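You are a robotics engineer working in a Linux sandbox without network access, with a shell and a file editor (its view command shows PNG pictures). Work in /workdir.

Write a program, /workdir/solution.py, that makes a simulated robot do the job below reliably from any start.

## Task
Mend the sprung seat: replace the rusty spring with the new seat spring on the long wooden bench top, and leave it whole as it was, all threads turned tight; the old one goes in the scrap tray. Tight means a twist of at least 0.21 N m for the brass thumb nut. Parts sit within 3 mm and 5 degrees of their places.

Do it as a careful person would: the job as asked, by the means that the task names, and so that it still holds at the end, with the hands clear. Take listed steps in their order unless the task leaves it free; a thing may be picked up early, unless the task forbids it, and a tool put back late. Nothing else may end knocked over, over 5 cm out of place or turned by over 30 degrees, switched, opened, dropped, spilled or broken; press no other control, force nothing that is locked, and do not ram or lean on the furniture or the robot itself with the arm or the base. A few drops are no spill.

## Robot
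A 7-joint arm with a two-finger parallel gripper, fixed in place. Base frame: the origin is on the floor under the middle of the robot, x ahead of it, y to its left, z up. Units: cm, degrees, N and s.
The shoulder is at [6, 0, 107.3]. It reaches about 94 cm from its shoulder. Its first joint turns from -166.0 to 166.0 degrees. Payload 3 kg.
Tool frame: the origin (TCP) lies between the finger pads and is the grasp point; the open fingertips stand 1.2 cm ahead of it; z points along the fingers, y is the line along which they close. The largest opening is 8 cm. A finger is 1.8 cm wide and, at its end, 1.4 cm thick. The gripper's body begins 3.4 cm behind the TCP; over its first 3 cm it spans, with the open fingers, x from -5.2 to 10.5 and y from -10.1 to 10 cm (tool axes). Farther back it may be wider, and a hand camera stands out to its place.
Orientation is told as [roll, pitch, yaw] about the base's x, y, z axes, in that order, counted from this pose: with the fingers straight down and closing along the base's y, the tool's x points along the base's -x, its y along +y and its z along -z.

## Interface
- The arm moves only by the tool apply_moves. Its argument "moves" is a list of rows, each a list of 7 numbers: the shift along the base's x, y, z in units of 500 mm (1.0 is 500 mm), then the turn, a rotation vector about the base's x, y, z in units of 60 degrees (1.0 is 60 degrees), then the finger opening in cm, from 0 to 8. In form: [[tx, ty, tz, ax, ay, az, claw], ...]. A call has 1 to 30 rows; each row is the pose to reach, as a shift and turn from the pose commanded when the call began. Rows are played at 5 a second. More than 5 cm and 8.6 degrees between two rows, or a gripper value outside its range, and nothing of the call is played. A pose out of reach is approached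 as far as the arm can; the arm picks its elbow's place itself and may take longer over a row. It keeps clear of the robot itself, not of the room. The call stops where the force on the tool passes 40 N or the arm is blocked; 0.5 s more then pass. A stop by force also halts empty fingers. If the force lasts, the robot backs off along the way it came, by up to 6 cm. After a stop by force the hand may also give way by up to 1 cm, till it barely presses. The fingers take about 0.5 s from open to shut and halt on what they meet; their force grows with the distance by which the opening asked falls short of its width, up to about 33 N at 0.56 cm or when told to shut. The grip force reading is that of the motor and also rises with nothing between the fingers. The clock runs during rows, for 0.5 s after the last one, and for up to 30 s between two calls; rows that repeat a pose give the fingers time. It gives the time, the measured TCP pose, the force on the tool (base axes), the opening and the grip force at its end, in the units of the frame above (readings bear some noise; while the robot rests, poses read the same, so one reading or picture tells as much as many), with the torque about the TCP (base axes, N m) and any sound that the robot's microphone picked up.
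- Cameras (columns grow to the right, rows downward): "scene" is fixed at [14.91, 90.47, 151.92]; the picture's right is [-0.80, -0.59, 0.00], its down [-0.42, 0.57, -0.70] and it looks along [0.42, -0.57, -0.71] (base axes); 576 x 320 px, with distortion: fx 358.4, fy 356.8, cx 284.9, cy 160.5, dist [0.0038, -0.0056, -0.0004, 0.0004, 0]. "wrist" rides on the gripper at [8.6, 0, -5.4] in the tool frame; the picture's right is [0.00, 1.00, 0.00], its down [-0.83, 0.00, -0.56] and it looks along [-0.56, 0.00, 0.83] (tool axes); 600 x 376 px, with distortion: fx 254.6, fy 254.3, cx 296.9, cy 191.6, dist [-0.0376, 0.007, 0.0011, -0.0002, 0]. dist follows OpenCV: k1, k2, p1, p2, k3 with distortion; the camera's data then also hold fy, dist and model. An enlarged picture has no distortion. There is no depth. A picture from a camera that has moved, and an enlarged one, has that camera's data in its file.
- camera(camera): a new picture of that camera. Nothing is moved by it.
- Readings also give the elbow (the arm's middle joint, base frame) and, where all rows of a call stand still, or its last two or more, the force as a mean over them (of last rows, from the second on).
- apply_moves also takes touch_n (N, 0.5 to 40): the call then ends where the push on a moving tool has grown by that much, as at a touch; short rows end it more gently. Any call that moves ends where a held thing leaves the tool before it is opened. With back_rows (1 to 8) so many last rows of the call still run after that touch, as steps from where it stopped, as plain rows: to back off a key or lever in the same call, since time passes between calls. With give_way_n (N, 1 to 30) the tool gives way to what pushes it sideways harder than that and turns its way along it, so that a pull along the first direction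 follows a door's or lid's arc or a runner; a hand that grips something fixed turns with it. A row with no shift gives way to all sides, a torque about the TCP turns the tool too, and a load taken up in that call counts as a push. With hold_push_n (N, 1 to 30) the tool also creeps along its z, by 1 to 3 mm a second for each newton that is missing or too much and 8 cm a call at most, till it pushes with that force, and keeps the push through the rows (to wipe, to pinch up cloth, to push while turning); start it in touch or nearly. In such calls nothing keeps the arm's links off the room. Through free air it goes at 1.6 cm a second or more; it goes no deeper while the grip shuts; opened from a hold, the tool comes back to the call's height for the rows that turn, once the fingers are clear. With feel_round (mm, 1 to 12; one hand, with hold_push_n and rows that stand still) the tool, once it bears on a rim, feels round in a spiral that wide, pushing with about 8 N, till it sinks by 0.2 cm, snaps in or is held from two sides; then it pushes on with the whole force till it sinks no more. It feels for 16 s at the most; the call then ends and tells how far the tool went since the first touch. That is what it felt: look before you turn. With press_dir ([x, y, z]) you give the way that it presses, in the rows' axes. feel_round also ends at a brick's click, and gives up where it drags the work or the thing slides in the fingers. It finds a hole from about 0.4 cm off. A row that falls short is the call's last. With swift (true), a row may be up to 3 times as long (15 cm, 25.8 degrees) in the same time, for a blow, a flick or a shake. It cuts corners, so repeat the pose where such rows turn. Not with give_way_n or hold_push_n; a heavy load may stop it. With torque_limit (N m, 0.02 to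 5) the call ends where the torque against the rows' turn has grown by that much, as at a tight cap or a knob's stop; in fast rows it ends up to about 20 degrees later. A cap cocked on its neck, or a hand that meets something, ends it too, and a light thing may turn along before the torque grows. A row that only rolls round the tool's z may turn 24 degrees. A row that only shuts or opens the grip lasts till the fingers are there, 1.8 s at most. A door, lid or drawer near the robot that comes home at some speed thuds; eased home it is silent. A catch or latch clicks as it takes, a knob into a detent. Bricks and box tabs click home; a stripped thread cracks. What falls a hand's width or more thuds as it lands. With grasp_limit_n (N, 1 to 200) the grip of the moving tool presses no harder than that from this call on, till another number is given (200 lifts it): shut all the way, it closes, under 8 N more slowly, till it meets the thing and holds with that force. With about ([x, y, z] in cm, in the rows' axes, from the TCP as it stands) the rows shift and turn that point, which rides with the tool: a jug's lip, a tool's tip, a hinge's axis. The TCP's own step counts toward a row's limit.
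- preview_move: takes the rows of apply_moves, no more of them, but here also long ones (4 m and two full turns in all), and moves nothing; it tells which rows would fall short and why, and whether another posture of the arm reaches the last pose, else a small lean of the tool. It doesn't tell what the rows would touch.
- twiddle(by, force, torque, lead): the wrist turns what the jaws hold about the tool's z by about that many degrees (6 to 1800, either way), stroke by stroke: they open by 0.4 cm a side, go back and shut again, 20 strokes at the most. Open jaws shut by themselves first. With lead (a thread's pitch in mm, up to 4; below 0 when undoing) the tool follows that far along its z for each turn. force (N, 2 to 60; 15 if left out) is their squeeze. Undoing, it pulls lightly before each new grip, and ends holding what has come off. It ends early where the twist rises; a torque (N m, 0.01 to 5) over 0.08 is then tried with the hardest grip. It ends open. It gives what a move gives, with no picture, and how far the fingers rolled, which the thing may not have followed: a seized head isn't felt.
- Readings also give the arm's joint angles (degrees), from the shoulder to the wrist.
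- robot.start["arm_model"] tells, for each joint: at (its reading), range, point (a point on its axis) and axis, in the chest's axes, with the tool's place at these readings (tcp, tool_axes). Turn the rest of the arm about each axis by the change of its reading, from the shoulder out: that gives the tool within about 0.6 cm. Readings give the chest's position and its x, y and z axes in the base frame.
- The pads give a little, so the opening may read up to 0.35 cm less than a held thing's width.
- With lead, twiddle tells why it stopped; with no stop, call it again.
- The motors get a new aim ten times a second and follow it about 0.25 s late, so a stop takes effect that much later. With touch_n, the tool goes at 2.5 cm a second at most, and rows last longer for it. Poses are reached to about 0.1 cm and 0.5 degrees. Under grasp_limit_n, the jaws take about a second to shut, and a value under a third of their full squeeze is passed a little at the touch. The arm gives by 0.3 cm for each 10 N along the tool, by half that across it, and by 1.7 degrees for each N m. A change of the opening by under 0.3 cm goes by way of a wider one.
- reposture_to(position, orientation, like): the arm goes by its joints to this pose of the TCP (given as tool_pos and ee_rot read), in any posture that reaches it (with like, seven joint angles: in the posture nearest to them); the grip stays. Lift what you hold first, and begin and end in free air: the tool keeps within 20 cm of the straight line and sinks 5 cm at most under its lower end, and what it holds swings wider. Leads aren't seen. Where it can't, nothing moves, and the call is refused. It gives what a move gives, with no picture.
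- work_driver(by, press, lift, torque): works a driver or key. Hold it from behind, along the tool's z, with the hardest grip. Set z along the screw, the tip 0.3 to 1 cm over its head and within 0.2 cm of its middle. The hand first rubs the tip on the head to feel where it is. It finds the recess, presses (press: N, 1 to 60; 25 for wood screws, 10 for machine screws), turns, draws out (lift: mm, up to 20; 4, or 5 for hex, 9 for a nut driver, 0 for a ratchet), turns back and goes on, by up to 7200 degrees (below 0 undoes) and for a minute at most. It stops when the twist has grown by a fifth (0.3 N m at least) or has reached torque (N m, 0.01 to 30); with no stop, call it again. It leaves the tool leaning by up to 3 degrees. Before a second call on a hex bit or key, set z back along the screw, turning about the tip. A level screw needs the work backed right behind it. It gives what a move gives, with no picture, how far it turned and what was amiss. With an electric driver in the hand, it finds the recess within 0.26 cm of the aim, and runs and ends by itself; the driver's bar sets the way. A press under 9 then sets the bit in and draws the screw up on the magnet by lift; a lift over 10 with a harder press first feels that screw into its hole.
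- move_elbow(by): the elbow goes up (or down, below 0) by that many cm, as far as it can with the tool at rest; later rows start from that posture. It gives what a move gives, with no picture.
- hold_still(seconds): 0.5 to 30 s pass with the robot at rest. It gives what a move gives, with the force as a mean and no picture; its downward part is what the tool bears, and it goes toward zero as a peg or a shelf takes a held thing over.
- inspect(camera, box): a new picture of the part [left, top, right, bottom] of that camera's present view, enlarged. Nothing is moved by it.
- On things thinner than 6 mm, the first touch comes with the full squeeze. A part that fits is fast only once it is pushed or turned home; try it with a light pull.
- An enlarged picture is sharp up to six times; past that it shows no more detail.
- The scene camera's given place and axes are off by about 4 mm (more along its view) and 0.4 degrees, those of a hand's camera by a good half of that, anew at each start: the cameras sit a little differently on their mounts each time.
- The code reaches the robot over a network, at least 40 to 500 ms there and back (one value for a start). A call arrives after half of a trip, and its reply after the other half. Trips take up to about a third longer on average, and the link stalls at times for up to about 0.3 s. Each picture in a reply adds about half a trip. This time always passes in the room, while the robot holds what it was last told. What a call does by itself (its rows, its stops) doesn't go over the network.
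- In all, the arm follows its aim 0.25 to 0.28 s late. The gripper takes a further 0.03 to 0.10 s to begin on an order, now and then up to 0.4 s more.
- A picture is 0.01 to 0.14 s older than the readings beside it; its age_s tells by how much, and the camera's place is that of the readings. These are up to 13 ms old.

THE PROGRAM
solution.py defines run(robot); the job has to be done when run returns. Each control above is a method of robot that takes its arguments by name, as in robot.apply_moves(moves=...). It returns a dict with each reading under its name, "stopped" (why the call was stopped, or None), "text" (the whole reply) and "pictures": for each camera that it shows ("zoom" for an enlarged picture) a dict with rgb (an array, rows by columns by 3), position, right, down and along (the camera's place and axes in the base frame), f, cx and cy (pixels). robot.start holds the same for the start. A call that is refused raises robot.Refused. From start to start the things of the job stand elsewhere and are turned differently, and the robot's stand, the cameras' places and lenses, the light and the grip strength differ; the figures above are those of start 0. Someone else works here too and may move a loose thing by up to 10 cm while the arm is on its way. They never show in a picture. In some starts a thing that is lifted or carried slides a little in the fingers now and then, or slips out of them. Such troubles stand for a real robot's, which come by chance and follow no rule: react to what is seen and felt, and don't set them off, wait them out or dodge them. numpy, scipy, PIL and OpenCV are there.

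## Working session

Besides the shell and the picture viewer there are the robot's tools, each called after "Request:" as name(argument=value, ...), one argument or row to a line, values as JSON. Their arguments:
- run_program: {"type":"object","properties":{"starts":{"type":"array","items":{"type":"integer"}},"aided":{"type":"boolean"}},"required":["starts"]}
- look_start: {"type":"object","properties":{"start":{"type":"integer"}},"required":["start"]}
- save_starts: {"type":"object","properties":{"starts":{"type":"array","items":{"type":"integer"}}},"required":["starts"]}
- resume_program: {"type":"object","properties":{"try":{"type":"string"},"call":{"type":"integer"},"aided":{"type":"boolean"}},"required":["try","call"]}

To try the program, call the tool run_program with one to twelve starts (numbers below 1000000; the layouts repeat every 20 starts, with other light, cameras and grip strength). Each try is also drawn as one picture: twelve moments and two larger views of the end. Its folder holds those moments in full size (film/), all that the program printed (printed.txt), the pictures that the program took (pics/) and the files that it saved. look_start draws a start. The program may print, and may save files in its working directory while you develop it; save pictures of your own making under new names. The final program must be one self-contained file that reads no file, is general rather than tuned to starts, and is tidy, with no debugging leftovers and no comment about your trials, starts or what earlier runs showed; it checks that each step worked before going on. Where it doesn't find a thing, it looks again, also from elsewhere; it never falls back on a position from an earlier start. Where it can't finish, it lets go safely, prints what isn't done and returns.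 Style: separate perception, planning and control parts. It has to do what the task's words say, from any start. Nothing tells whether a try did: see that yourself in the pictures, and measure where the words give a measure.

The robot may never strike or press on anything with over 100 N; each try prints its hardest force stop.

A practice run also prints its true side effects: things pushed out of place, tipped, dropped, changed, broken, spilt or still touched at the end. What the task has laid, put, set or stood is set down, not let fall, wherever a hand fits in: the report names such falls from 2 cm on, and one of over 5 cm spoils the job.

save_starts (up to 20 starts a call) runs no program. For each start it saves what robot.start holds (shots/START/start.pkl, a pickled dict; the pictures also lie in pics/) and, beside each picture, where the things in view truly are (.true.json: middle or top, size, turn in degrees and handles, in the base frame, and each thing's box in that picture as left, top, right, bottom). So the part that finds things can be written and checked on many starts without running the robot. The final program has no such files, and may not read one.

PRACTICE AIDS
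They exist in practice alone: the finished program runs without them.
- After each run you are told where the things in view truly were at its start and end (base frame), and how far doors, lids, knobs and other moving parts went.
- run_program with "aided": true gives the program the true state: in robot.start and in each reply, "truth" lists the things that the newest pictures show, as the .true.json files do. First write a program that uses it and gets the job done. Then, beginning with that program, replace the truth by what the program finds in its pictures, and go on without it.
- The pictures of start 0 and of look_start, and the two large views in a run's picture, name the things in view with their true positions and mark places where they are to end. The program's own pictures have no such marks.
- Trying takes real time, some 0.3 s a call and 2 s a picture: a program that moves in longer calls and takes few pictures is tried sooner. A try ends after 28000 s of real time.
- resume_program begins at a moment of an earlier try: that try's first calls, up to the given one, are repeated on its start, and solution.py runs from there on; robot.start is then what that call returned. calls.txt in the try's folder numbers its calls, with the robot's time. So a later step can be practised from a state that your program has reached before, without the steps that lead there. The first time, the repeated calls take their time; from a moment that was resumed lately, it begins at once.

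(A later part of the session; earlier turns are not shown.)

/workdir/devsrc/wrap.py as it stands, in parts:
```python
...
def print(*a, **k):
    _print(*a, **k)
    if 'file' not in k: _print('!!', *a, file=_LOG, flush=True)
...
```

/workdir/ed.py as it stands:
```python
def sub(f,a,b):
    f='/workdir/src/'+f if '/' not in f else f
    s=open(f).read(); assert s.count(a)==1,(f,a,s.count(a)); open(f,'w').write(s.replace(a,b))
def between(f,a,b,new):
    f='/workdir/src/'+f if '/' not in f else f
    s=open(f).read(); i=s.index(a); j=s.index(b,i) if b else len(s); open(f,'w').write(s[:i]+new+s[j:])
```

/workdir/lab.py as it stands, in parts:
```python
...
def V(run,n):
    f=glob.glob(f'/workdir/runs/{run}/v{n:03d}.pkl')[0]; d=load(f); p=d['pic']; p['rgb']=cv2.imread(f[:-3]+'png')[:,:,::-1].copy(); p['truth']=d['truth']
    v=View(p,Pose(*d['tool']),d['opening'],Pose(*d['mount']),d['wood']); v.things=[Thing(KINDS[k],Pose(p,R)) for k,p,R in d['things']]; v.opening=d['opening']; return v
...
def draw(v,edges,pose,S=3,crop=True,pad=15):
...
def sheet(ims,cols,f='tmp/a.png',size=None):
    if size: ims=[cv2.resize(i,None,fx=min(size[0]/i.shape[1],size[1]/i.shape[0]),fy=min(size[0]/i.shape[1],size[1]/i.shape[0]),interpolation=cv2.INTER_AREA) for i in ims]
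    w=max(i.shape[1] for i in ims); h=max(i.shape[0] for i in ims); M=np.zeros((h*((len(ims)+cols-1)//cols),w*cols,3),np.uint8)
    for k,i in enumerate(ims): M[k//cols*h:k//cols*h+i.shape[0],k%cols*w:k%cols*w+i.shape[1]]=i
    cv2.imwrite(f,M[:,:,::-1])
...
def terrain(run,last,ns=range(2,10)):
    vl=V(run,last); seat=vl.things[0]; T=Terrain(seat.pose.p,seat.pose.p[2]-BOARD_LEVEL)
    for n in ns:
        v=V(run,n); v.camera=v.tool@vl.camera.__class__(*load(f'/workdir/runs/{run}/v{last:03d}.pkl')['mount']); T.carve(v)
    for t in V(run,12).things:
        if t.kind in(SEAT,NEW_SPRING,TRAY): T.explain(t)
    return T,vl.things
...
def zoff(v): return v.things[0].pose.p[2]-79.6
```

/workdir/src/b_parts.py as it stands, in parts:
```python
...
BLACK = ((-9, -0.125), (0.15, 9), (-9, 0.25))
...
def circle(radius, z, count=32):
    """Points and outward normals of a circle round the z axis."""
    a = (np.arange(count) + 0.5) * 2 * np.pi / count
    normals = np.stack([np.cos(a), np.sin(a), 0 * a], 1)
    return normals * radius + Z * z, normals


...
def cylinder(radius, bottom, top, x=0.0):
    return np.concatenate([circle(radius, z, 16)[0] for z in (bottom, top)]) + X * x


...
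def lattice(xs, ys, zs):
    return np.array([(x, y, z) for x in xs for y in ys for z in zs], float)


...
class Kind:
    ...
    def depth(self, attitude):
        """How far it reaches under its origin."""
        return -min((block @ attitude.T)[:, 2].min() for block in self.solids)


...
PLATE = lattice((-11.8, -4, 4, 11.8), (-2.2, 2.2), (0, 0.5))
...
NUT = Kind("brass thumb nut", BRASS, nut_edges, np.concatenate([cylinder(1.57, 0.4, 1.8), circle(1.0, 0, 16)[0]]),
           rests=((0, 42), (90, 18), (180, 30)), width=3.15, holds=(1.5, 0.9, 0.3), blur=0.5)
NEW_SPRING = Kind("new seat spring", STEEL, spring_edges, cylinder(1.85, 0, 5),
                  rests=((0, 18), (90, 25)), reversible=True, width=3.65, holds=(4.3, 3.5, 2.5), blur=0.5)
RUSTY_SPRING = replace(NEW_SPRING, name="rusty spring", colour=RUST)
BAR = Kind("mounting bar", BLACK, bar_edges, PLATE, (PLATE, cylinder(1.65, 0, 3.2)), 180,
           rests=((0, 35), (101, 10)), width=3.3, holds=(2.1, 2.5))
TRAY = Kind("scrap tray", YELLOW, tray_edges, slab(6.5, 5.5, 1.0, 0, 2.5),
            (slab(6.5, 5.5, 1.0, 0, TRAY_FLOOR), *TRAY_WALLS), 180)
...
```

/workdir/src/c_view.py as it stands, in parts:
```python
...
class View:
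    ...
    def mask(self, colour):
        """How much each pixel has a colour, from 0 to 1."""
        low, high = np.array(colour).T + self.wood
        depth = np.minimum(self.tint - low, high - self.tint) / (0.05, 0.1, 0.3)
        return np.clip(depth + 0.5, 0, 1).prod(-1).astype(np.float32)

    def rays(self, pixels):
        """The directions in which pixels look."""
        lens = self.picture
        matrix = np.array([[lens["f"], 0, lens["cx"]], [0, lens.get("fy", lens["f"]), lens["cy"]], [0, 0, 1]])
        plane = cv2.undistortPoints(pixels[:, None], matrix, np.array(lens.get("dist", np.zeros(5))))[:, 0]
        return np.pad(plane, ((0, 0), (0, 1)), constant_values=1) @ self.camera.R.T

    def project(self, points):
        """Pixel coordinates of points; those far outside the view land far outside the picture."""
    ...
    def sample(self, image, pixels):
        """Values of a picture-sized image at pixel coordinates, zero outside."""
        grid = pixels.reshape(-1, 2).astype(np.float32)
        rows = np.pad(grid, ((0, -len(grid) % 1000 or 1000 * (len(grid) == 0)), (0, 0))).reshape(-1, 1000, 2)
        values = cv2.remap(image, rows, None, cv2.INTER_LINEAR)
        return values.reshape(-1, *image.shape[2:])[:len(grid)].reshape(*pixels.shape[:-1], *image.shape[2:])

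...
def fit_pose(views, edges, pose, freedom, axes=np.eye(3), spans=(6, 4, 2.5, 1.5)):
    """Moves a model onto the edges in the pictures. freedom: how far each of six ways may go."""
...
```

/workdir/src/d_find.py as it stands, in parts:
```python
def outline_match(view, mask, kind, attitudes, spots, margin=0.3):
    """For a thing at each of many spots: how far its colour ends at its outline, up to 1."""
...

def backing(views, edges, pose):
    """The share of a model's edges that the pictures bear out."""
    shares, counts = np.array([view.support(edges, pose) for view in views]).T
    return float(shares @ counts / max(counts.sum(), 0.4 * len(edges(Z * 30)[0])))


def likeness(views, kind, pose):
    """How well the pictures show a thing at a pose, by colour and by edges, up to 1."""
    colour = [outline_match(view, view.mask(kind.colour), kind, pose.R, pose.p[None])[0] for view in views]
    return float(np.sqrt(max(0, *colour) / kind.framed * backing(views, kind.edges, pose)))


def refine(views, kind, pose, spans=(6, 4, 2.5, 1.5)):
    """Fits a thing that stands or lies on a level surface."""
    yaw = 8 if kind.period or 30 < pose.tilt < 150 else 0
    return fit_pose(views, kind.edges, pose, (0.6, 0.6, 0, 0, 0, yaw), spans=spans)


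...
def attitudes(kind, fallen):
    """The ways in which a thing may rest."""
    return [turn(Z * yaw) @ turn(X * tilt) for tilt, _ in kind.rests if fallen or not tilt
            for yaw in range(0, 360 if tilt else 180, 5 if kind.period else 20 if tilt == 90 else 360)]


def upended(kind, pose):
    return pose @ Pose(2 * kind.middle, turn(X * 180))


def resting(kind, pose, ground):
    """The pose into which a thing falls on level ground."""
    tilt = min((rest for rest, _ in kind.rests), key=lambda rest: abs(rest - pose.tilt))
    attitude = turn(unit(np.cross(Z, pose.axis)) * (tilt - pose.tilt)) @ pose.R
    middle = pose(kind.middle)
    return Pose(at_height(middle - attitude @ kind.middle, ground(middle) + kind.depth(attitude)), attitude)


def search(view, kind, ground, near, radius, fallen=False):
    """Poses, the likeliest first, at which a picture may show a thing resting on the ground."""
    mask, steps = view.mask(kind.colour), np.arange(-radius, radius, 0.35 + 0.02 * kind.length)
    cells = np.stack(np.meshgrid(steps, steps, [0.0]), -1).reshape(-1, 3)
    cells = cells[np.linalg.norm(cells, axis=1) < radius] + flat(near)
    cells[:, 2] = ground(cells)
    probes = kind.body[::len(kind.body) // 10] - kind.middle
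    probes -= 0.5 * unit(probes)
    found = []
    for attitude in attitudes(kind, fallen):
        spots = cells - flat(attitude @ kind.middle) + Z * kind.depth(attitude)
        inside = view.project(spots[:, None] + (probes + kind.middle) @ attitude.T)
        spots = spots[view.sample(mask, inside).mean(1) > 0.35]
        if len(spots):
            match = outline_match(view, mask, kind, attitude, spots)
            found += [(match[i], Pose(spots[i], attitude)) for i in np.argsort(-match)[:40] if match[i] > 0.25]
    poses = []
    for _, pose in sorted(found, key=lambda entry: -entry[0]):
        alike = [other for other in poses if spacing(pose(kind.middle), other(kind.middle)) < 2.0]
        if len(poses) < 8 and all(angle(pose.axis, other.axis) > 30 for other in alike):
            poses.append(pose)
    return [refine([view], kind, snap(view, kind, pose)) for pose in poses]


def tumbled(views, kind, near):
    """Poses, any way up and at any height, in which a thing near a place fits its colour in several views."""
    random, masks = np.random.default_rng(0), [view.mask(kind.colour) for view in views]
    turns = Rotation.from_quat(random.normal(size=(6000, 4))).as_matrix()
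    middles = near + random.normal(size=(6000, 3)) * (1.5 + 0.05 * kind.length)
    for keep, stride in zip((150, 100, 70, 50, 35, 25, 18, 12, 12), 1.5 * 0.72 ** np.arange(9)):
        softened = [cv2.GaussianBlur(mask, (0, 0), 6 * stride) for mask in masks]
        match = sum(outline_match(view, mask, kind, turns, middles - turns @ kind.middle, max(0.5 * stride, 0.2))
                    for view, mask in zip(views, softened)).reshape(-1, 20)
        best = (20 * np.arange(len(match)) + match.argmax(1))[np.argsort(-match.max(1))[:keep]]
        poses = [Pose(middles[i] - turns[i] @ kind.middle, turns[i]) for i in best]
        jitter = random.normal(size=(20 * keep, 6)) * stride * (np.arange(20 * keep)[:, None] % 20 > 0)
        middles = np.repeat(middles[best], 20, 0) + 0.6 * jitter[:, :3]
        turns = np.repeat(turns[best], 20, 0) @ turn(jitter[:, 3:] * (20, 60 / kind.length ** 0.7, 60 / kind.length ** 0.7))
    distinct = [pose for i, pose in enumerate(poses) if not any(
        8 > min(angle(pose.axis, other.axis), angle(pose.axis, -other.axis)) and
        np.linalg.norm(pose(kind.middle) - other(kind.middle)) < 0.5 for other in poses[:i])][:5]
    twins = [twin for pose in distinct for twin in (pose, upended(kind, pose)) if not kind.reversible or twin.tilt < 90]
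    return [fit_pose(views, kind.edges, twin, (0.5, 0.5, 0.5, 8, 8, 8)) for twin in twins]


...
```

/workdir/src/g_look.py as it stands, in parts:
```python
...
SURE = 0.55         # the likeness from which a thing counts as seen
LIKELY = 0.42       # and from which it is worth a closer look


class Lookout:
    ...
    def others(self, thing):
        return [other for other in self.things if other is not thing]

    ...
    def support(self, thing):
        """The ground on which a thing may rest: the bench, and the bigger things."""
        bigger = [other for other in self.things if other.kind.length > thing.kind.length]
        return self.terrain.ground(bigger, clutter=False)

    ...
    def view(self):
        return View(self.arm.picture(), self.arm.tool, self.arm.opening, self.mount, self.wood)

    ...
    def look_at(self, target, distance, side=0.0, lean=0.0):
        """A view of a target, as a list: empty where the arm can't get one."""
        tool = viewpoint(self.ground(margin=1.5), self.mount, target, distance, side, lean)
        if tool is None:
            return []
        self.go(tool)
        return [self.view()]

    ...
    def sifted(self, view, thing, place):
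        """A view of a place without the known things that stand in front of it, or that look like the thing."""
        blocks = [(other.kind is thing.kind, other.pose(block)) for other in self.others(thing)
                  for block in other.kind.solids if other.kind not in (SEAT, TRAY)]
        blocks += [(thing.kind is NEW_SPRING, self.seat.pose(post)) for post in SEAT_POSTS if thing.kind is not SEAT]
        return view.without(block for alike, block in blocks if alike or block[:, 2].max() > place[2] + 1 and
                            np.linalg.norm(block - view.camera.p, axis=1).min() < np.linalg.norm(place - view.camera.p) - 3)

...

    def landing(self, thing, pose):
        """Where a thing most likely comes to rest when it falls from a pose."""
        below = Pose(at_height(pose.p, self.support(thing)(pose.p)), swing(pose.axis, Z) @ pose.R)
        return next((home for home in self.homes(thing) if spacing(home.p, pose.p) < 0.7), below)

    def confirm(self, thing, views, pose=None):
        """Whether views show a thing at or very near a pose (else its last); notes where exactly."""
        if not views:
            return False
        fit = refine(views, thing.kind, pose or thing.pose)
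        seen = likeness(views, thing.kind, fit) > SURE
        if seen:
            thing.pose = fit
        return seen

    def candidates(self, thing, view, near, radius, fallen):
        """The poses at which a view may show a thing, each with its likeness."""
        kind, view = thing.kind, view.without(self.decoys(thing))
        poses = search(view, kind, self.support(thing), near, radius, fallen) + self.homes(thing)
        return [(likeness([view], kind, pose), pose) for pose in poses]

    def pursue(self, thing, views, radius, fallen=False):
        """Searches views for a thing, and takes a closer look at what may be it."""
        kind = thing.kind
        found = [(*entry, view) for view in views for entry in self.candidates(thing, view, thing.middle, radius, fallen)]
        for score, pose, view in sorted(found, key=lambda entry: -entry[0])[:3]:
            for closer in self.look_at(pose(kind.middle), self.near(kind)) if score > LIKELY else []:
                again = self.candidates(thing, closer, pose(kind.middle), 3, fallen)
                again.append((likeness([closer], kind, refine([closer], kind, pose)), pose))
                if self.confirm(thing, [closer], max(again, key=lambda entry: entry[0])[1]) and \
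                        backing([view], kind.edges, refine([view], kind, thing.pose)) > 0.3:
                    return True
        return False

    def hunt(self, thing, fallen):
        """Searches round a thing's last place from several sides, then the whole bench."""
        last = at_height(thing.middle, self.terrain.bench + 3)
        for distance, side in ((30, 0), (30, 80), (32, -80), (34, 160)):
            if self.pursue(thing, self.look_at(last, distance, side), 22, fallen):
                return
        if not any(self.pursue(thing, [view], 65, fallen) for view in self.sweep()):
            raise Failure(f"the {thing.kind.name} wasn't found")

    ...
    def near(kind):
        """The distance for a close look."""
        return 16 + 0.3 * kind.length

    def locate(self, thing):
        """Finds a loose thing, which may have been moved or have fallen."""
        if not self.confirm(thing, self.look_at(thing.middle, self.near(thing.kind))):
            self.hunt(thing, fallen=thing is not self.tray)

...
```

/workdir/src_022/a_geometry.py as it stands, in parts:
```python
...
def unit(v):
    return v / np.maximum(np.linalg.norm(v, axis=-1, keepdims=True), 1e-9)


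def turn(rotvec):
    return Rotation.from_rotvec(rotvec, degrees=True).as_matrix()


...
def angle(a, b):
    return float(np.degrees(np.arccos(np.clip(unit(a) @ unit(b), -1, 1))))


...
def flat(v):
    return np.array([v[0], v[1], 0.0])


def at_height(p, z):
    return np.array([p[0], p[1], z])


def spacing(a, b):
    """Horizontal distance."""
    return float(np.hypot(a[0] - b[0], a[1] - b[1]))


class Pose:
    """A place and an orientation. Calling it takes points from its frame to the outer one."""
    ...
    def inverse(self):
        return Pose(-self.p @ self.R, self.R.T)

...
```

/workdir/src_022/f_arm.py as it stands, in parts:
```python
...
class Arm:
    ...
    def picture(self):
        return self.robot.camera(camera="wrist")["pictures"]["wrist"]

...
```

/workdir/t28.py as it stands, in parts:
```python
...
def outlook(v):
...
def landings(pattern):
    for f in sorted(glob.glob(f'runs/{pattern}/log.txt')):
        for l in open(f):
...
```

View /workdir/tmp/a.png

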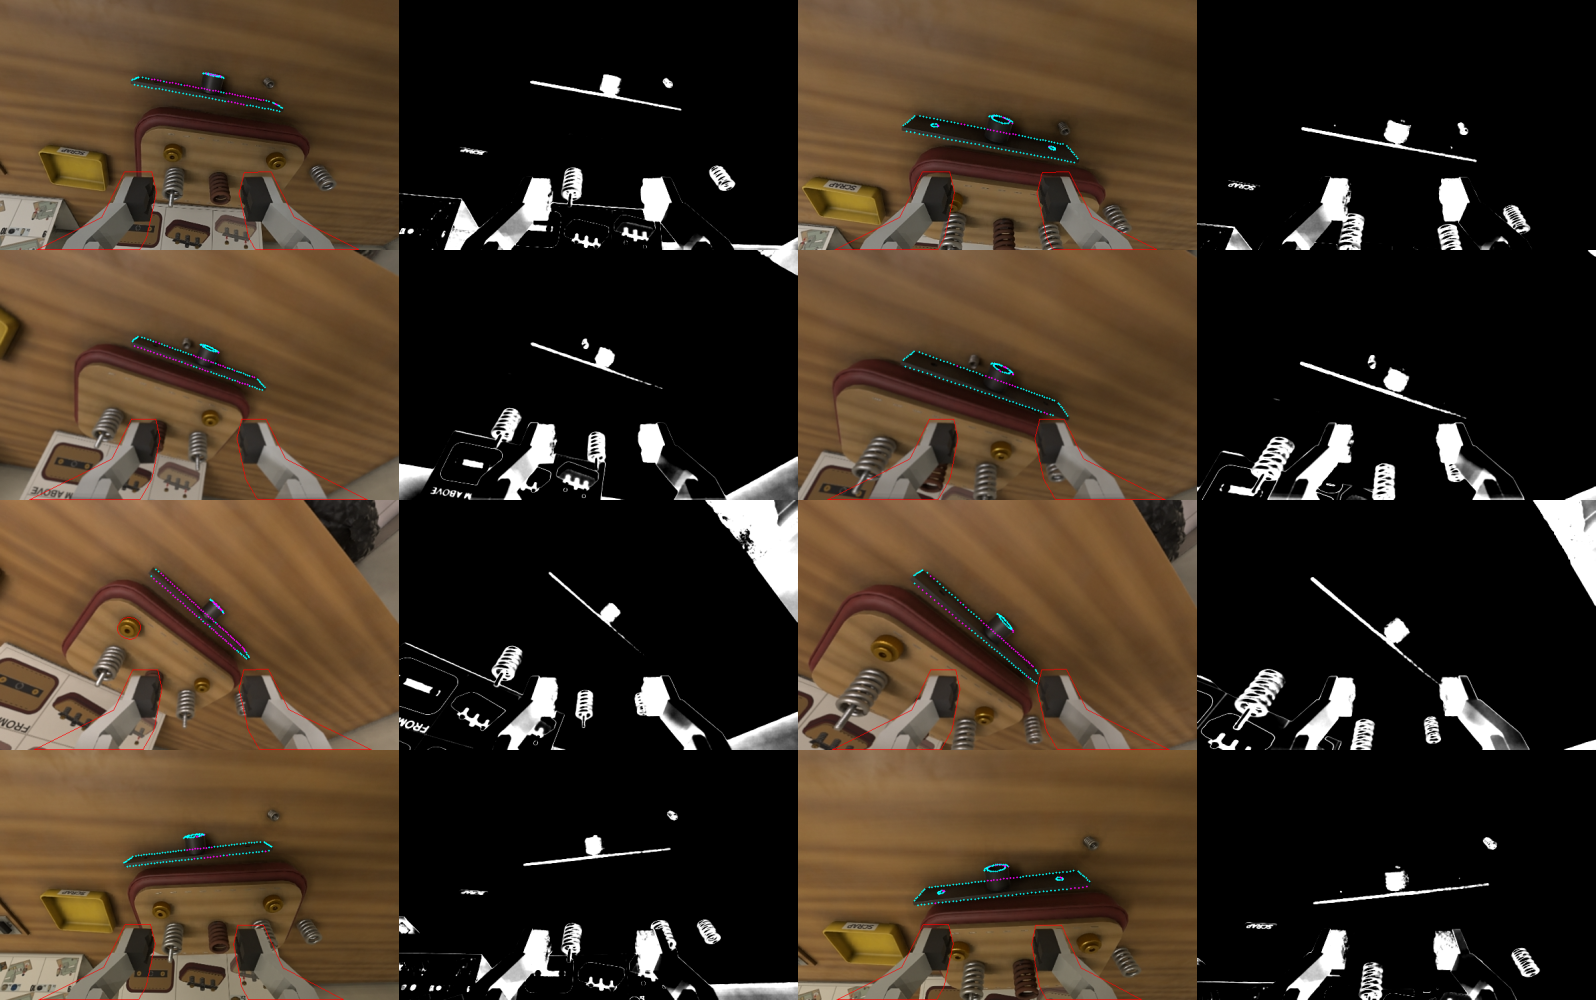

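```bash
cd /workdir; cat > t30.py <<'E'
from t28 import *
ims=[]
DARK=((-9,0.0),(0.03,9),(-9,-0.3))
for run,a,b,k,t in landings('023_*'):
    if k is not BAR or t['tilt']<90: continue
    vs=[V(run,n) for n in range(a,a+4)]; v=vs[0]; L=outlook(v); c=np.array(t['centre'])+Z*zoff(v)
    me=[x for x in v.things if x.kind is k][0]; vv=[L.sifted(x,me,c) for x in vs]
    ps=[Pose(c,turn(Z*t['yaw'])@turn(X*s*t['tilt']))@Pose(-Z*1.6) for s in(-1,1)]
    ps=[fit_pose(vv[1:],k.edges,p,(.3,.3,.3,3,3,3)) for p in ps]
    p=max(ps,key=lambda p:backing(vv[1:],k.edges,p))
    for x in vv:
        e=p.inverse()(x.camera.p)
        pts=p(lattice([-10,-6,-4,4,6,10],[-1.2,0,1.2],[0.5*(e[2]>0)]))
        q=x.sample(x.tint,x.project(pts))-x.wood
        out=at_height(p.p,0)+lattice([-10,-6,-4,4,6,10],[0],[0])@p.R.T+unit(flat(p.axis))*1.0*np.sign(e[2]); out[:,2]=L.terrain.bench
        o=x.sample(x.tint,x.project(out))-x.wood
        print(run[4:],round(angle(e,Z)),'face',np.median(q,0),q.std(0),'bench',np.median(o,0), 'dark',round(float(outline_match(x,x.mask(DARK),k,p.R,p.p[None])[0]),2))
    for x in vv[:2]:
        ims+=[x.picture['rgb'],np.repeat((x.mask(DARK)*255).astype(np.uint8)[...,None],3,2)]
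sheet(ims[:16],4,size=(400,250))
E
python t30.py
```

```text
start82 79 face [ 0.   -0.04 -0.87] [0.03 0.06 0.11] bench [ 0.01 -0.02 -0.48] dark 0.58
start82 64 face [ 0.01  0.03 -1.23] [0.04 0.05 0.22] bench [ 0.03 -0.09 -0.66] dark 0.54
start82 79 face [ 0.01 -0.02 -0.84] [0.02 0.03 0.19] bench [-0.04  0.15 -0.31] dark 0.27
start82 94 face [ 0.02 -0.04 -0.74] [0.04 0.05 0.13] bench [ 0.05 -0.08 -0.67] dark 0.54
start86 73 face [ 0.01  0.01 -1.03] [0.02 0.05 0.13] bench [ 0.01 -0.04 -0.49] dark 0.56
start86 66 face [ 0.    0.04 -1.31] [0.03 0.06 0.18] bench [ 0.03 -0.09 -0.76] dark 0.51
start86 74 face [ 0.02  0.   -1.05] [0.03 0.04 0.16] bench [-0.01  0.07 -0.4 ] dark 0.26
start86 100 face [ 0.11 -0.11 -1.22] [0.04 0.06 0.11] bench [ 0.07 -0.07 -0.88] dark 0.17
start88 80 face [ 0.01 -0.02 -0.85] [0.02 0.05 0.1 ] bench [ 0.03 -0.08 -0.52] dark 0.68
start88 73 face [ 0.01 -0.01 -1.18] [0.02 0.03 0.13] bench [ 0.03 -0.11 -0.71] dark 0.48
start88 66 face [ 0.01  0.02 -1.32] [0.02 0.03 0.18] bench [ 0.01 -0.01 -0.5 ] dark 0.43
start88 114 face [ 0.11 -0.12 -1.57] [0.03 0.06 0.1 ] bench [ 0.06 -0.06 -0.85] dark -0.3
start89 75 face [ 0.01 -0.   -0.86] [0.02 0.06 0.12] bench [ 0.01  0.01 -0.28] dark 0.47
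start89 63 face [ 0.    0.04 -1.16] [0.02 0.04 0.19] bench [ 0.03 -0.08 -0.52] dark 0.6
start89 90 face [-0.1   0.21 -0.54] [0.02 0.03 0.19] bench [-0.01  0.12 -0.51] dark -0.0
start89 82 face [ 0.01 -0.02 -0.72] [0.02 0.05 0.1 ] bench [ 0.04 -0.06 -0.5 ] dark 0.7
start91 79 face [ 0.    0.01 -0.67] [0.03 0.05 0.1 ] bench [ 0.01 -0.02 -0.28] dark 0.69
start91 64 face [-0.02  0.08 -1.11] [0.02 0.04 0.18] bench [ 0.04 -0.13 -0.52] dark 0.69
start91 91 face [-0.1   0.2  -0.44] [0.03 0.03 0.19] bench [ 0.    0.07 -0.4 ] dark 0.15
start91 83 face [-0.01  0.02 -0.64] [0.02 0.06 0.1 ] bench [ 0.04 -0.12 -0.49] dark 0.78
```

```bash
cd /workdir; cat > tmp/e1.py <<'E'
import sys; sys.path.insert(0,'/workdir')
from ed import *
# ---- parts
sub('b_parts.py','''BAR = Kind("mounting bar", BLACK, bar_edges, PLATE, (PLATE, cylinder(1.65, 0, 3.2)), 180,
           rests=((0, 35), (101, 10)), width=3.3, holds=(2.1, 2.5))
''','''TUBE = Kind("bar's tube", BLACK, bar_edges, cylinder(1.65, 0.5, 3.2))
BAR = Kind("mounting bar", BLACK, bar_edges, PLATE, (PLATE, TUBE.body), 180,
           rests=((0, 60), (101, 10)), width=3.3, holds=(2.1, 2.5))
''')
sub('b_parts.py','''        """How far it reaches under its origin."""
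        return -min((block @ attitude.T)[:, 2].min() for block in self.solids)
''','''        """How far it reaches under its origin, in one attitude or in each of many."""
        return -np.min(attitude[..., 2, :] @ np.concatenate(self.solids).T, -1)
''')
# ---- find
sub('d_find.py','''def backing(views, edges, pose):''','''def colour_match(view, mask, kind, attitude, spots):
    """As outline_match, but a bar on its side mirrors the bench: only its tube and its upper edge are black."""
    if kind is not BAR or attitude[2, 2] > 0.3:
        return outline_match(view, mask, kind, attitude, spots)
    ridge = lattice(np.linspace(-11, 11, 12), (2.2 * np.sign(attitude[2, 1]),), (0.25,)) @ attitude.T
    black = view.sample(cv2.dilate(mask, np.ones((7, 7))), view.project(spots[:, None] + ridge))
    return black.mean(1) * outline_match(view, mask, TUBE, attitude, spots)


def backing(views, edges, pose):''')
sub('d_find.py','colour = [outline_match(view, view.mask(kind.colour)','colour = [colour_match(view, view.mask(kind.colour)')
sub('d_find.py','''    found = []
    for attitude in attitudes(kind, fallen):''','''    found, widened = [], cv2.dilate(mask, np.ones((7, 7)))
    for attitude in attitudes(kind, fallen):''')
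sub('d_find.py','spots = spots[view.sample(mask, inside).mean(1) > 0.35]','spots = spots[view.sample(widened, inside).mean(1) > 0.35]')
sub('d_find.py','match = outline_match(view, mask, kind, attitude, spots)\n            found','match = colour_match(view, mask, kind, attitude, spots)\n            found')
sub('d_find.py','''    twins = [twin for pose in distinct for twin in (pose, upended(kind, pose)) if not kind.reversible or twin.tilt < 90]
''','''    twins = [twin for pose in distinct for twin in (pose, upended(kind, pose)) if twin.tilt < sum(kind.rests[-1])]
''')
# ---- look
between('g_look.py','    def landing(self','    def hunt(self','''    def landing(self, thing, pose):
        """Where a thing most likely comes to rest when it is let go at a pose."""
        homes = [home for home in self.homes(thing) if spacing(home.p, pose.p) < 0.7]
        return homes[0] if homes else resting(thing.kind, pose, self.support(thing))

    def confirm(self, thing, views, pose=None):
        """Whether views show a thing at or very near a pose (else its last); notes where exactly."""
        if not views:
            return False
        pose = pose or thing.pose
        views = [self.sifted(view, thing, pose(thing.kind.middle)) for view in views]
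        fit = refine(views, thing.kind, pose)
        seen = likeness(views, thing.kind, fit) > (SURE if fit.tilt < 10 else LIKELY)
        if seen:
            thing.pose, thing.fallen = fit, False
        return seen

    def candidates(self, thing, view, near, radius, fallen):
        """The poses at which a view may show a thing, each with its likeness."""
        kind = thing.kind
        poses = search(self.sifted(view, thing, near), kind, self.support(thing), near, radius, fallen)
        return [(likeness([self.sifted(view, thing, pose(kind.middle))], kind, pose), pose)
                for pose in poses + self.homes(thing)]

    def best_pose(self, thing, views, guess, fallen):
        """The pose near a guess that fits several views best; one in which it rests counts for more."""
        kind, place = thing.kind, guess(thing.kind.middle)
        sifted = [self.sifted(view, thing, place) for view in views]
        free = tumbled(sifted, kind, place) if fallen else []
        level = [guess] + [resting(kind, pose, self.support(thing)) for pose in free]
        level += [pose for view in views for _, pose in self.candidates(thing, view, place, 3, fallen)]
        rated = [(pose, 0) for pose in free] + [(refine(sifted, kind, pose), 0.04) for pose in level]
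        return max(rated, key=lambda entry: likeness(sifted, kind, entry[0]) + entry[1])[0]

    def pursue(self, thing, views, radius, fallen=False):
        """Searches views for a thing, and looks from three sides at what may be it."""
        kind = thing.kind
        found = [entry for view in views for entry in self.candidates(thing, view, thing.middle, radius, fallen)]
        for score, guess in sorted(found, key=lambda entry: -entry[0])[:3]:
            if score > (FAINT if fallen else LIKELY):
                closer = [view for side in (-75, 75, 0) for view in self.look_at(guess(kind.middle), self.near(kind), side)]
                if len(closer) > 1 and self.confirm(thing, closer, self.best_pose(thing, closer, guess, fallen)):
                    return True
        return False

''')
sub('g_look.py','''LIKELY = 0.42       # and from which it is worth a closer look
''','''LIKELY = 0.42       # from which it is worth a closer look, or counts as seen if it lies tipped
FAINT = 0.25        # from which it is worth a closer look after a fall
''')
sub('g_look.py','''        if not self.confirm(thing, self.look_at(thing.middle, self.near(thing.kind))):
            self.hunt''','''        if thing.fallen or not self.confirm(thing, self.look_at(thing.middle, self.near(thing.kind))):
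            self.hunt''')
E
python tmp/e1.py
cat > t31.py <<'E'
# whole fallen-finder on dropped things: far view -> candidates -> best_pose on three close views
from t28 import *
ims=[]
for run,a,b,k,t in landings('023_*'):
    if len(sys.argv)>1 and sys.argv[1] not in k.name: continue
    far=V(run,a); vs=[V(run,n) for n in range(a+1,a+4)]; v=vs[0]; L=outlook(far); c=np.array(t['centre'])+Z*zoff(v)
    mine=[x for x in far.things if x.kind is k]; me=mine[0 if k is not NUT or a<21 else 1]
    t0=time.time(); cs=sorted(L.candidates(me,far,me.middle,22,True),key=lambda e:-e[0]); dt=time.time()-t0
    good=[i for i,(s,p) in enumerate(cs) if spacing(p(k.middle),c)<4]
    wrong=max([s for s,p in cs if spacing(p(k.middle),c)>=4],default=0)
    if not good: print(run[4:],a,k.name[:9],t['tilt'],'NOT PROPOSED',round(wrong,2)); ims+=[far.picture['rgb']]; continue
    s,g=cs[good[0]]; t0=time.time(); p=L.best_pose(me,vs,g,True); d2=time.time()-t0
    like=likeness([L.sifted(x,me,p(k.middle)) for x in vs],k,p)
    mid=p(Z*1.6) if k is BAR else p(k.middle); f=(lambda x:min(x,180-x)) if k.reversible else (lambda x:x)
    bad=np.linalg.norm(mid-c)>.4 or abs(f(p.tilt)-f(t['tilt']))>6
    print(run[4:],a,k.name[:9],f"rank {good[0]} far {s:.2f} wrong {wrong:.2f} | tilt {t['tilt']} found {p.tilt:.0f} err {np.linalg.norm(mid-c):.2f} like {like:.2f} {dt:.1f}s {d2:.1f}s",'BAD' if bad else '')
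    if bad: ims+=[draw(x,k.edges,p,2,pad=30) for x in vs]
if ims: sheet([i for i in ims if i.size][:18],6,size=(250,220))
E
python t31.py
```

```text
start80 14 brass thu rank 0 far 0.89 wrong 0.00 | tilt 180 found 180 err 0.04 like 0.89 0.8s 6.0s 
start80 22 brass thu rank 0 far 0.95 wrong 0.00 | tilt 180 found 180 err 0.05 like 0.89 0.8s 5.9s 
start80 32 mounting  rank 0 far 0.96 wrong 0.40 | tilt 0 found 0 err 0.05 like 0.89 2.2s 7.3s 
start80 42 rusty spr rank 0 far 0.86 wrong 0.00 | tilt 90 found 90 err 0.08 like 0.83 0.8s 5.2s 
start80 52 new seat  rank 8 far 0.00 wrong 0.53 | tilt 90 found 90 err 0.06 like 0.57 1.5s 5.3s 
start81 14 brass thu rank 0 far 0.86 wrong 0.00 | tilt 0 found 0 err 0.03 like 0.85 0.8s 5.5s 
start81 22 brass thu rank 0 far 0.88 wrong 0.00 | tilt 180 found 180 err 0.10 like 0.88 0.9s 5.6s 
start81 32 mounting  rank 0 far 0.47 wrong 0.33 | tilt 36 found 36 err 0.05 like 0.93 2.3s 6.9s 
start81 42 rusty spr rank 0 far 0.78 wrong 0.47 | tilt 0 found 0 err 0.05 like 0.87 0.9s 5.2s 
start81 52 new seat  rank 0 far 0.65 wrong 0.34 | tilt 0 found 0 err 0.02 like 0.76 1.8s 5.2s 
start82 14 brass thu rank 0 far 0.93 wrong 0.00 | tilt 180 found 180 err 0.04 like 0.90 0.7s 6.1s 
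start82 22 brass thu rank 0 far 0.88 wrong 0.00 | tilt 180 found 180 err 0.01 like 0.90 0.7s 6.6s 
start82 32 mounting  rank 0 far 0.57 wrong 0.24 | tilt 101 found 101 err 0.05 like 0.80 2.0s 4.6s 
start82 42 rusty spr rank 0 far 0.80 wrong 0.46 | tilt 0 found 0 err 0.05 like 0.87 1.0s 4.9s 
start82 52 new seat  rank 0 far 0.61 wrong 0.47 | tilt 15 found 15 err 0.05 like 0.78 1.2s 5.0s 
start83 16 brass thu rank 0 far 0.83 wrong 0.00 | tilt 180 found 180 err 0.04 like 0.79 0.7s 6.0s 
start83 24 brass thu rank 0 far 0.83 wrong 0.00 | tilt 180 found 180 err 0.07 like 0.78 0.9s 6.7s 
start83 34 mounting  rank 0 far 0.72 wrong 0.28 | tilt 0 found 0 err 0.03 like 0.83 2.5s 9.5s 
start83 44 rusty spr rank 0 far 0.66 wrong 0.00 | tilt 0 found 1 err 0.07 like 0.79 0.8s 6.7s 
start83 54 new seat  rank 0 far 0.54 wrong 0.37 | tilt 0 found 2 err 0.11 like 0.69 1.5s 6.1s 
start84 14 brass thu rank 0 far 0.92 wrong 0.00 | tilt 180 found 180 err 0.04 like 0.91 0.6s 6.5s 
start84 22 brass thu rank 0 far 0.91 wrong 0.00 | tilt 0 found 0 err 0.05 like 0.90 1.0s 6.5s 
start85 14 brass thu rank 0 far 0.93 wrong 0.00 | tilt 180 found 180 err 0.04 like 0.90 0.9s 6.9s 
start85 22 brass thu rank 0 far 0.73 wrong 0.60 | tilt 0 found 0 err 0.05 like 0.91 1.2s 5.5s 
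start85 32 mounting  rank 0 far 0.67 wrong 0.45 | tilt 5 found 5 err 0.02 like 0.91 2.7s 7.3s 
start85 42 rusty spr rank 0 far 0.79 wrong 0.48 | tilt 0 found 1 err 0.06 like 0.88 0.9s 4.7s 
start85 52 new seat  rank 0 far 0.60 wrong 0.32 | tilt 0 found 0 err 0.05 like 0.74 1.6s 6.2s 
start86 14 brass thu rank 0 far 0.86 wrong 0.00 | tilt 180 found 180 err 0.06 like 0.84 1.1s 9.1s 
start86 22 brass thu rank 0 far 0.71 wrong 0.58 | tilt 180 found 180 err 0.03 like 0.82 0.7s 6.2s 
start86 32 mounting  rank 0 far 0.52 wrong 0.17 | tilt 101 found 101 err 0.07 like 0.65 2.0s 4.9s 
start86 42 rusty spr rank 0 far 0.66 wrong 0.00 | tilt 0 found 1 err 0.09 like 0.88 0.8s 5.0s 
start86 52 new seat  rank 0 far 0.64 wrong 0.42 | tilt 0 found 2 err 0.10 like 0.71 1.4s 4.7s 
start87 14 brass thu rank 0 far 0.87 wrong 0.00 | tilt 180 found 180 err 0.05 like 0.88 0.6s 5.3s 
start87 22 brass thu rank 0 far 0.77 wrong 0.54 | tilt 180 found 180 err 0.03 like 0.87 0.8s 6.3s 
start87 32 mounting  rank 0 far 0.70 wrong 0.34 | tilt 5 found 5 err 0.05 like 0.87 2.5s 7.7s 
start87 46 new seat  90 NOT PROPOSED 0.48
start88 19 brass thu rank 0 far 0.87 wrong 0.00 | tilt 180 found 180 err 0.02 like 0.88 0.7s 6.1s 
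start88 27 brass thu rank 0 far 0.86 wrong 0.00 | tilt 180 found 180 err 0.08 like 0.83 0.7s 6.0s 
start88 37 mounting  rank 2 far 0.04 wrong 0.30 | tilt 101 found 101 err 0.08 like 0.57 2.6s 4.7s 
start88 47 rusty spr rank 0 far 0.69 wrong 0.43 | tilt 0 found 1 err 0.09 like 0.89 0.9s 5.0s 
start88 57 new seat  rank 0 far 0.63 wrong 0.38 | tilt 0 found 0 err 0.04 like 0.73 1.6s 5.5s 
start89 14 brass thu rank 0 far 0.90 wrong 0.00 | tilt 180 found 180 err 0.03 like 0.87 0.9s 6.7s 
start89 22 brass thu rank 0 far 0.91 wrong 0.00 | tilt 180 found 180 err 0.03 like 0.90 0.9s 7.4s 
start89 32 mounting  rank 3 far 0.00 wrong 0.22 | tilt 101 found 101 err 0.09 like 0.62 2.1s 5.2s 
start89 42 rusty spr rank 0 far 0.75 wrong 0.48 | tilt 0 found 1 err 0.11 like 0.88 1.5s 5.8s 
start89 52 new seat  rank 0 far 0.56 wrong 0.22 | tilt 0 found 1 err 0.12 like 0.74 2.3s 7.3s 
start91 14 brass thu rank 0 far 0.91 wrong 0.00 | tilt 180 found 180 err 0.06 like 0.86 0.7s 5.8s 
start91 22 brass thu rank 0 far 0.89 wrong 0.00 | tilt 180 found 180 err 0.07 like 0.91 0.8s 6.1s 
start91 32 mounting  rank 0 far 0.59 wrong 0.30 | tilt 102 found 101 err 0.06 like 0.57 1.9s 4.6s 
start91 42 rusty spr rank 0 far 0.76 wrong 0.47 | tilt 0 found 0 err 0.03 like 0.86 0.9s 5.0s 
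start92 14 brass thu rank 0 far 0.90 wrong 0.00 | tilt 180 found 180 err 0.02 like 0.88 0.7s 7.1s 
start92 22 brass thu rank 0 far 0.95 wrong 0.00 | tilt 180 found 180 err 0.06 like 0.89 0.9s 7.4s 
start92 32 mounting  rank 0 far 0.51 wrong 0.27 | tilt 38 found 38 err 0.05 like 0.92 2.3s 7.6s 
start92 42 rusty spr rank 0 far 0.81 wrong 0.07 | tilt 90 found 90 err 0.11 like 0.81 0.8s 5.2s 
start92 52 new seat  rank 0 far 0.57 wrong 0.35 | tilt 0 found 0 err 0.06 like 0.71 1.5s 4.9s 
```

```bash
cd /workdir; cat > t32.py <<'E'
from t28 import *
ims=[]
want={('80',52),('87',46),('88',37),('89',32),('81',42),('82',52)}
for run,a,b,k,t in landings('023_*'):
    if (run[-2:],a) not in want: continue
    far=V(run,a); L=outlook(far); c=np.array(t['centre'])+Z*zoff(far)
    me=[x for x in far.things if x.kind is k][0]
    cs=sorted(L.candidates(me,far,me.middle,22,True),key=lambda e:-e[0])
    v=L.sifted(far,me,me.middle)
    im=far.picture['rgb'].copy()
    for s,p in cs[:4]:
        u=far.project(p(k.middle)).astype(int); cv2.putText(im,f'{s:.2f}/{p.tilt:.0f}',tuple(map(int,u)),0,.45,(0,255,255),1)
    cv2.circle(im,tuple(map(int,far.project(c))),4,(255,0,255),1)
    m=np.repeat((far.mask(k.colour)*255).astype(np.uint8)[...,None],3,2); m[...,0]=np.maximum(m[...,0],(1-v.clear)*150)
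    ims+=[im,m]; print(run,a,c,me.middle)
sheet(ims,4,size=(480,300))
E
python t32.py
```

```text
023_start80 52 [66.7  43.1  81.48] [66.16 40.88 82.18]
023_start81 42 [65.9  -2.7  81.95] [65.8  -3.42 81.95]
023_start82 52 [65.7  12.6  82.49] [64.21 11.66 83.29]
023_start87 46 [46.1  43.4  75.88] [50.32 24.52 83.5 ]
023_start88 37 [39.9  27.7  76.03] [43.27 27.39 74.38]
023_start89 32 [44.4  -0.6  75.85] [50.03 -0.18 79.8 ]
```

View /workdir/tmp/a.png

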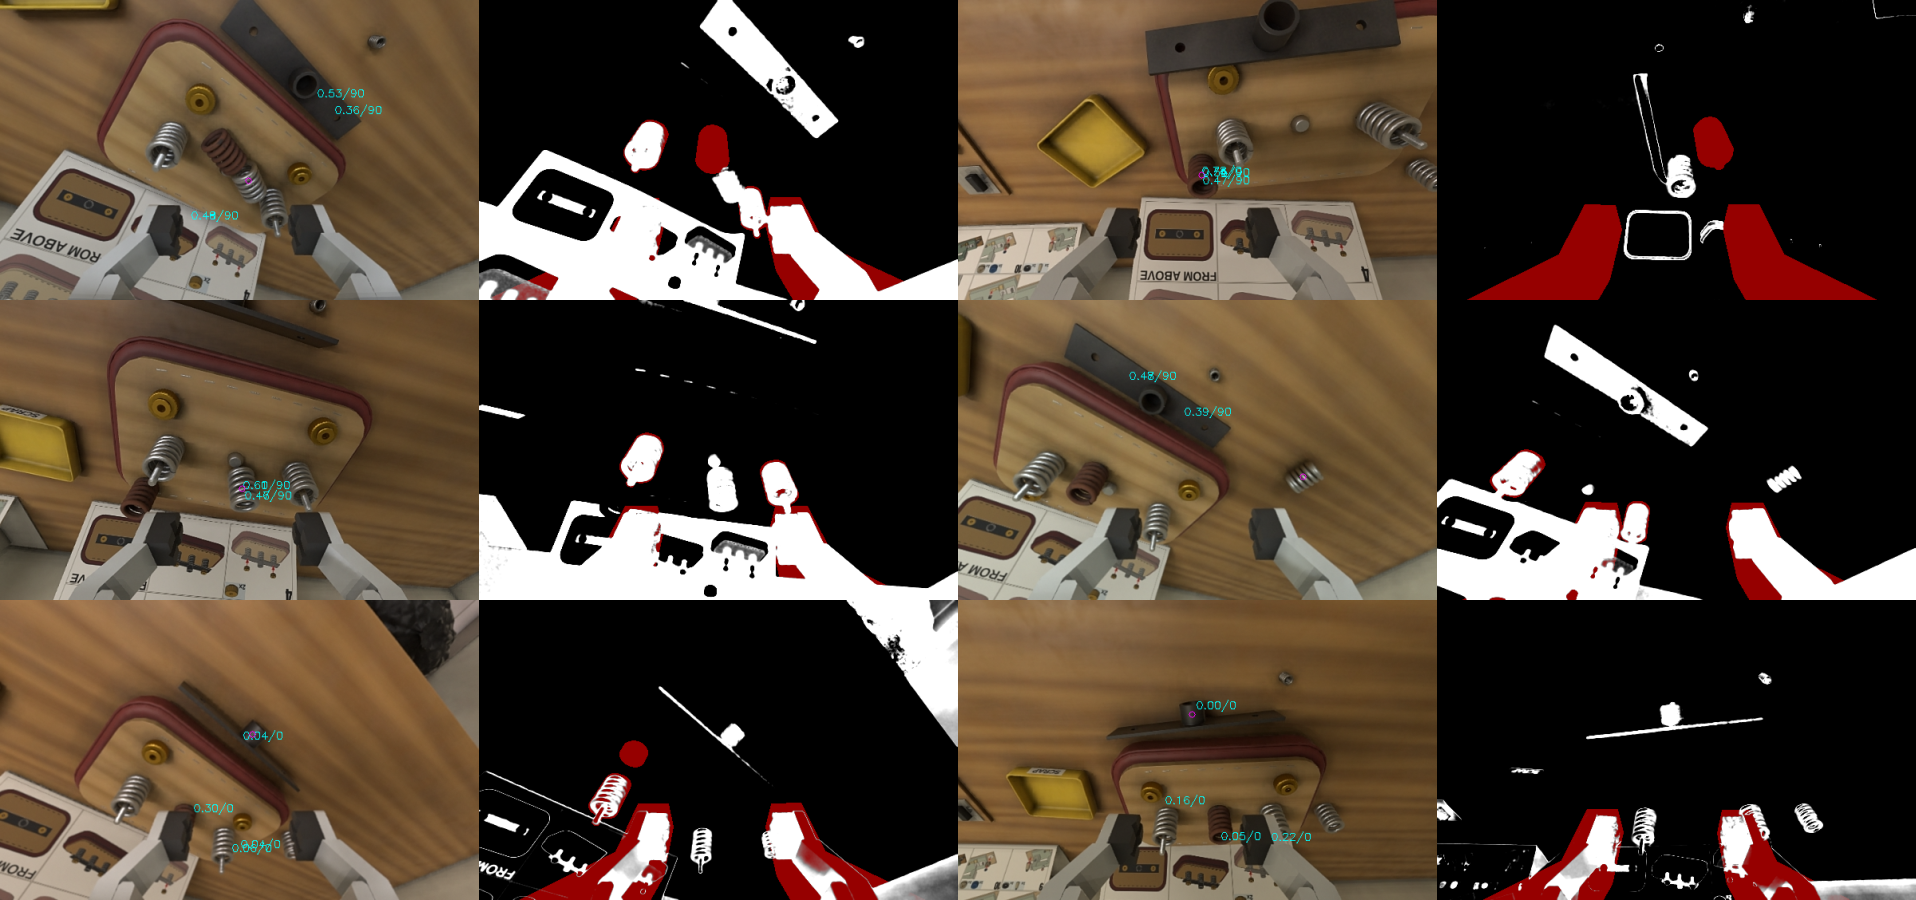

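```bash
cd /workdir; cat > tmp/e2.py <<'E'
import sys; sys.path.insert(0,'/workdir')
from ed import *
sub('c_view.py','''    def rays(self, pixels):''','''    def patches(self, colour):
        """The same with narrow gaps filled, such as those between a spring's coils."""
        return cv2.morphologyEx(self.mask(colour), cv2.MORPH_CLOSE, np.ones((5, 5)))

    def rays(self, pixels):''')
sub('d_find.py','colour_match(view, view.mask(kind.colour), kind, pose.R','colour_match(view, view.patches(kind.colour), kind, pose.R')
sub('d_find.py','mask, steps = view.mask(kind.colour), np','mask, steps = view.patches(kind.colour), np')
sub('d_find.py','[view.mask(kind.colour) for view in views]','[view.patches(kind.colour) for view in views]')
sub('g_look.py','''[(other.kind is thing.kind, other.pose(block)) for other in self.others(thing)
''','''[(other.kind.colour[:2] == thing.kind.colour[:2], other.pose(block)) for other in self.others(thing)
''')
sub('g_look.py','(thing.kind is NEW_SPRING, self.seat.pose(post))','(thing.kind in (NEW_SPRING, BAR), self.seat.pose(post))')
E
python tmp/e2.py; cat > t33.py <<'E'
from t28 import *
for run,a,b,k,t in landings('023_*'):
    if k is not BAR or t['tilt']<90: continue
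    far=V(run,a); L=outlook(far); c=np.array(t['centre'])+Z*zoff(far); me=[x for x in far.things if x.kind is k][0]
    vs=[V(run,n) for n in range(a+1,a+4)]
    ps=[Pose(c,turn(Z*t['yaw'])@turn(X*s*t['tilt']))@Pose(-Z*1.6) for s in(-1,1)]
    p=max([fit_pose(vs,k.edges,p,(.3,.3,.3,3,3,3)) for p in ps],key=lambda p:backing(vs,k.edges,p))
    v=L.sifted(far,me,me.middle); m=v.patches(k.colour)
    probes = k.body[::len(k.body) // 10] - k.middle; probes -= 0.5 * unit(probes)
    print(run,colour_match(v,m,k,p.R,p.p[None]),likeness([v],k,p),v.sample(cv2.dilate(m,np.ones((7,7))),v.project(p(probes+k.middle))).mean(),L.support(me)(p(k.middle))-L.terrain.bench,L.seat.pose.inverse()(p(k.middle)))
E
python t33.py
```

```text
023_start82 [0.64] 0.571958593844879 0.7485582 0.0 [  4.78 -15.71  -3.41]
023_start86 [0.39] 0.5174089855266472 0.4597506 0.0 [ -3.44 -14.42  -3.49]
023_start88 [0.35] 0.3645992746015832 0.53137267 0.0 [  0.88 -14.77  -3.39]
023_start89 [0.32] 0.5120644014437865 0.5 0.0 [  3.29 -14.56  -3.42]
023_start91 [0.41] 0.5828708585512989 0.8045068 0.0 [  2.27 -16.09  -3.34]
```

```bash
cd /workdir; cat > tmp/e3.py <<'E'
import sys; sys.path.insert(0,'/workdir')
from ed import *
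sub('b_parts.py','''TUBE = Kind("bar's tube", BLACK, bar_edges, cylinder(1.65, 0.5, 3.2))
BAR = Kind("mounting bar", BLACK, bar_edges, PLATE, (PLATE, TUBE.body), 180,''','''BAR = Kind("mounting bar", BLACK, bar_edges, PLATE, (PLATE, cylinder(1.65, 0, 3.2)), 180,''')
between('d_find.py','    ridge = lattice(np.linspace(-11, 11, 12)','def backing','''
    def share(image, xs, y, zs):
        points = lattice(xs, (y * np.sign(attitude[2, 1]),), zs) @ attitude.T
        return view.sample(image, view.project(spots[:, None] + points)).mean(1)
    ridge = share(cv2.dilate(mask, np.ones((7, 7))), np.linspace(-11, 11, 12), 2.2, (0.25,))
    tube, beside = share(mask, (-0.8, 0, 0.8), 1.4, (1.4, 2.4)), share(mask, (-9, -6, -3, 3, 6, 9), 1.4, (2.4,))
    return ridge * (tube - beside)


''')
E
python tmp/e3.py; python t33.py; python t31.py ring; python t31.py bar
```

```text
023_start82 [1.] 0.7122181057929993 0.7485582 0.0 [  4.78 -15.71  -3.41]
023_start86 [0.95] 0.8097131252288818 0.4597506 0.0 [ -3.44 -14.42  -3.49]
023_start88 [0.76] 0.5386368632316589 0.53137267 0.0 [  0.88 -14.77  -3.39]
023_start89 [1.] 0.9067218899726868 0.5 0.0 [  3.29 -14.56  -3.42]
023_start91 [1.] 0.9153266549110413 0.8045068 0.0 [  2.27 -16.09  -3.34]
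start80 42 rusty spr rank 0 far 0.89 wrong 0.00 | tilt 90 found 90 err 0.07 like 0.86 0.9s 5.5s 
start80 52 new seat  rank 3 far 0.38 wrong 0.49 | tilt 90 found 90 err 0.06 like 0.57 1.6s 6.1s 
start81 42 rusty spr rank 0 far 0.78 wrong 0.36 | tilt 0 found 0 err 0.05 like 0.88 0.9s 5.2s 
start81 52 new seat  rank 0 far 0.65 wrong 0.48 | tilt 0 found 0 err 0.02 like 0.77 1.6s 5.4s 
start82 42 rusty spr rank 0 far 0.82 wrong 0.49 | tilt 0 found 0 err 0.05 like 0.88 1.0s 5.1s 
start82 52 new seat  rank 0 far 0.61 wrong 0.47 | tilt 15 found 15 err 0.05 like 0.78 1.4s 5.8s 
start83 44 rusty spr rank 0 far 0.66 wrong 0.00 | tilt 0 found 1 err 0.07 like 0.81 0.9s 5.1s 
start83 54 new seat  rank 0 far 0.54 wrong 0.21 | tilt 0 found 2 err 0.09 like 0.68 1.7s 5.6s 
start85 42 rusty spr rank 0 far 0.80 wrong 0.49 | tilt 0 found 1 err 0.06 like 0.88 0.9s 4.7s 
start85 52 new seat  rank 0 far 0.60 wrong 0.35 | tilt 0 found 1 err 0.09 like 0.79 1.4s 5.2s 
start86 42 rusty spr rank 0 far 0.66 wrong 0.00 | tilt 0 found 1 err 0.09 like 0.87 0.8s 5.5s 
start86 52 new seat  rank 0 far 0.64 wrong 0.32 | tilt 0 found 2 err 0.10 like 0.70 1.6s 5.6s 
start87 46 new seat  90 NOT PROPOSED 0.39
start88 47 rusty spr rank 0 far 0.68 wrong 0.43 | tilt 0 found 1 err 0.09 like 0.88 1.0s 5.8s 
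start88 57 new seat  rank 0 far 0.63 wrong 0.39 | tilt 0 found 2 err 0.09 like 0.78 1.6s 8.1s 
start89 42 rusty spr rank 0 far 0.77 wrong 0.46 | tilt 0 found 1 err 0.11 like 0.88 1.2s 5.8s 
start89 52 new seat  rank 0 far 0.57 wrong 0.22 | tilt 0 found 2 err 0.12 like 0.76 1.4s 5.2s 
start91 42 rusty spr rank 0 far 0.74 wrong 0.46 | tilt 0 found 0 err 0.03 like 0.85 1.0s 6.6s 
start92 42 rusty spr rank 0 far 0.81 wrong 0.07 | tilt 90 found 90 err 0.11 like 0.82 0.9s 5.9s 
start92 52 new seat  rank 0 far 0.57 wrong 0.23 | tilt 0 found 0 err 0.06 like 0.70 1.5s 5.2s 
start80 32 mounting  rank 0 far 0.96 wrong 0.49 | tilt 0 found 0 err 0.05 like 0.90 2.3s 8.3s 
start81 32 mounting  rank 0 far 0.49 wrong 0.33 | tilt 36 found 36 err 0.05 like 0.93 2.1s 8.6s 
start82 32 mounting  rank 0 far 0.74 wrong 0.39 | tilt 101 found 101 err 0.05 like 0.88 2.9s 6.9s 
start83 34 mounting  rank 0 far 0.73 wrong 0.07 | tilt 0 found 0 err 0.03 like 0.83 2.1s 8.2s 
start85 32 mounting  rank 0 far 0.63 wrong 0.53 | tilt 5 found 5 err 0.02 like 0.91 2.3s 8.4s 
start86 32 mounting  rank 0 far 0.80 wrong 0.37 | tilt 101 found 101 err 0.07 like 0.86 1.7s 5.8s 
start87 32 mounting  rank 0 far 0.70 wrong 0.28 | tilt 5 found 5 err 0.05 like 0.87 2.6s 8.3s 
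start88 37 mounting  rank 0 far 0.51 wrong 0.21 | tilt 101 found 101 err 0.08 like 0.88 1.7s 6.5s 
start89 32 mounting  rank 0 far 0.91 wrong 0.20 | tilt 101 found 101 err 0.08 like 0.86 2.5s 6.1s 
start91 32 mounting  rank 0 far 0.90 wrong 0.11 | tilt 102 found 101 err 0.06 like 0.87 1.8s 6.2s 
start92 32 mounting  rank 0 far 0.51 wrong 0.37 | tilt 38 found 38 err 0.05 like 0.92 2.1s 8.4s 
```

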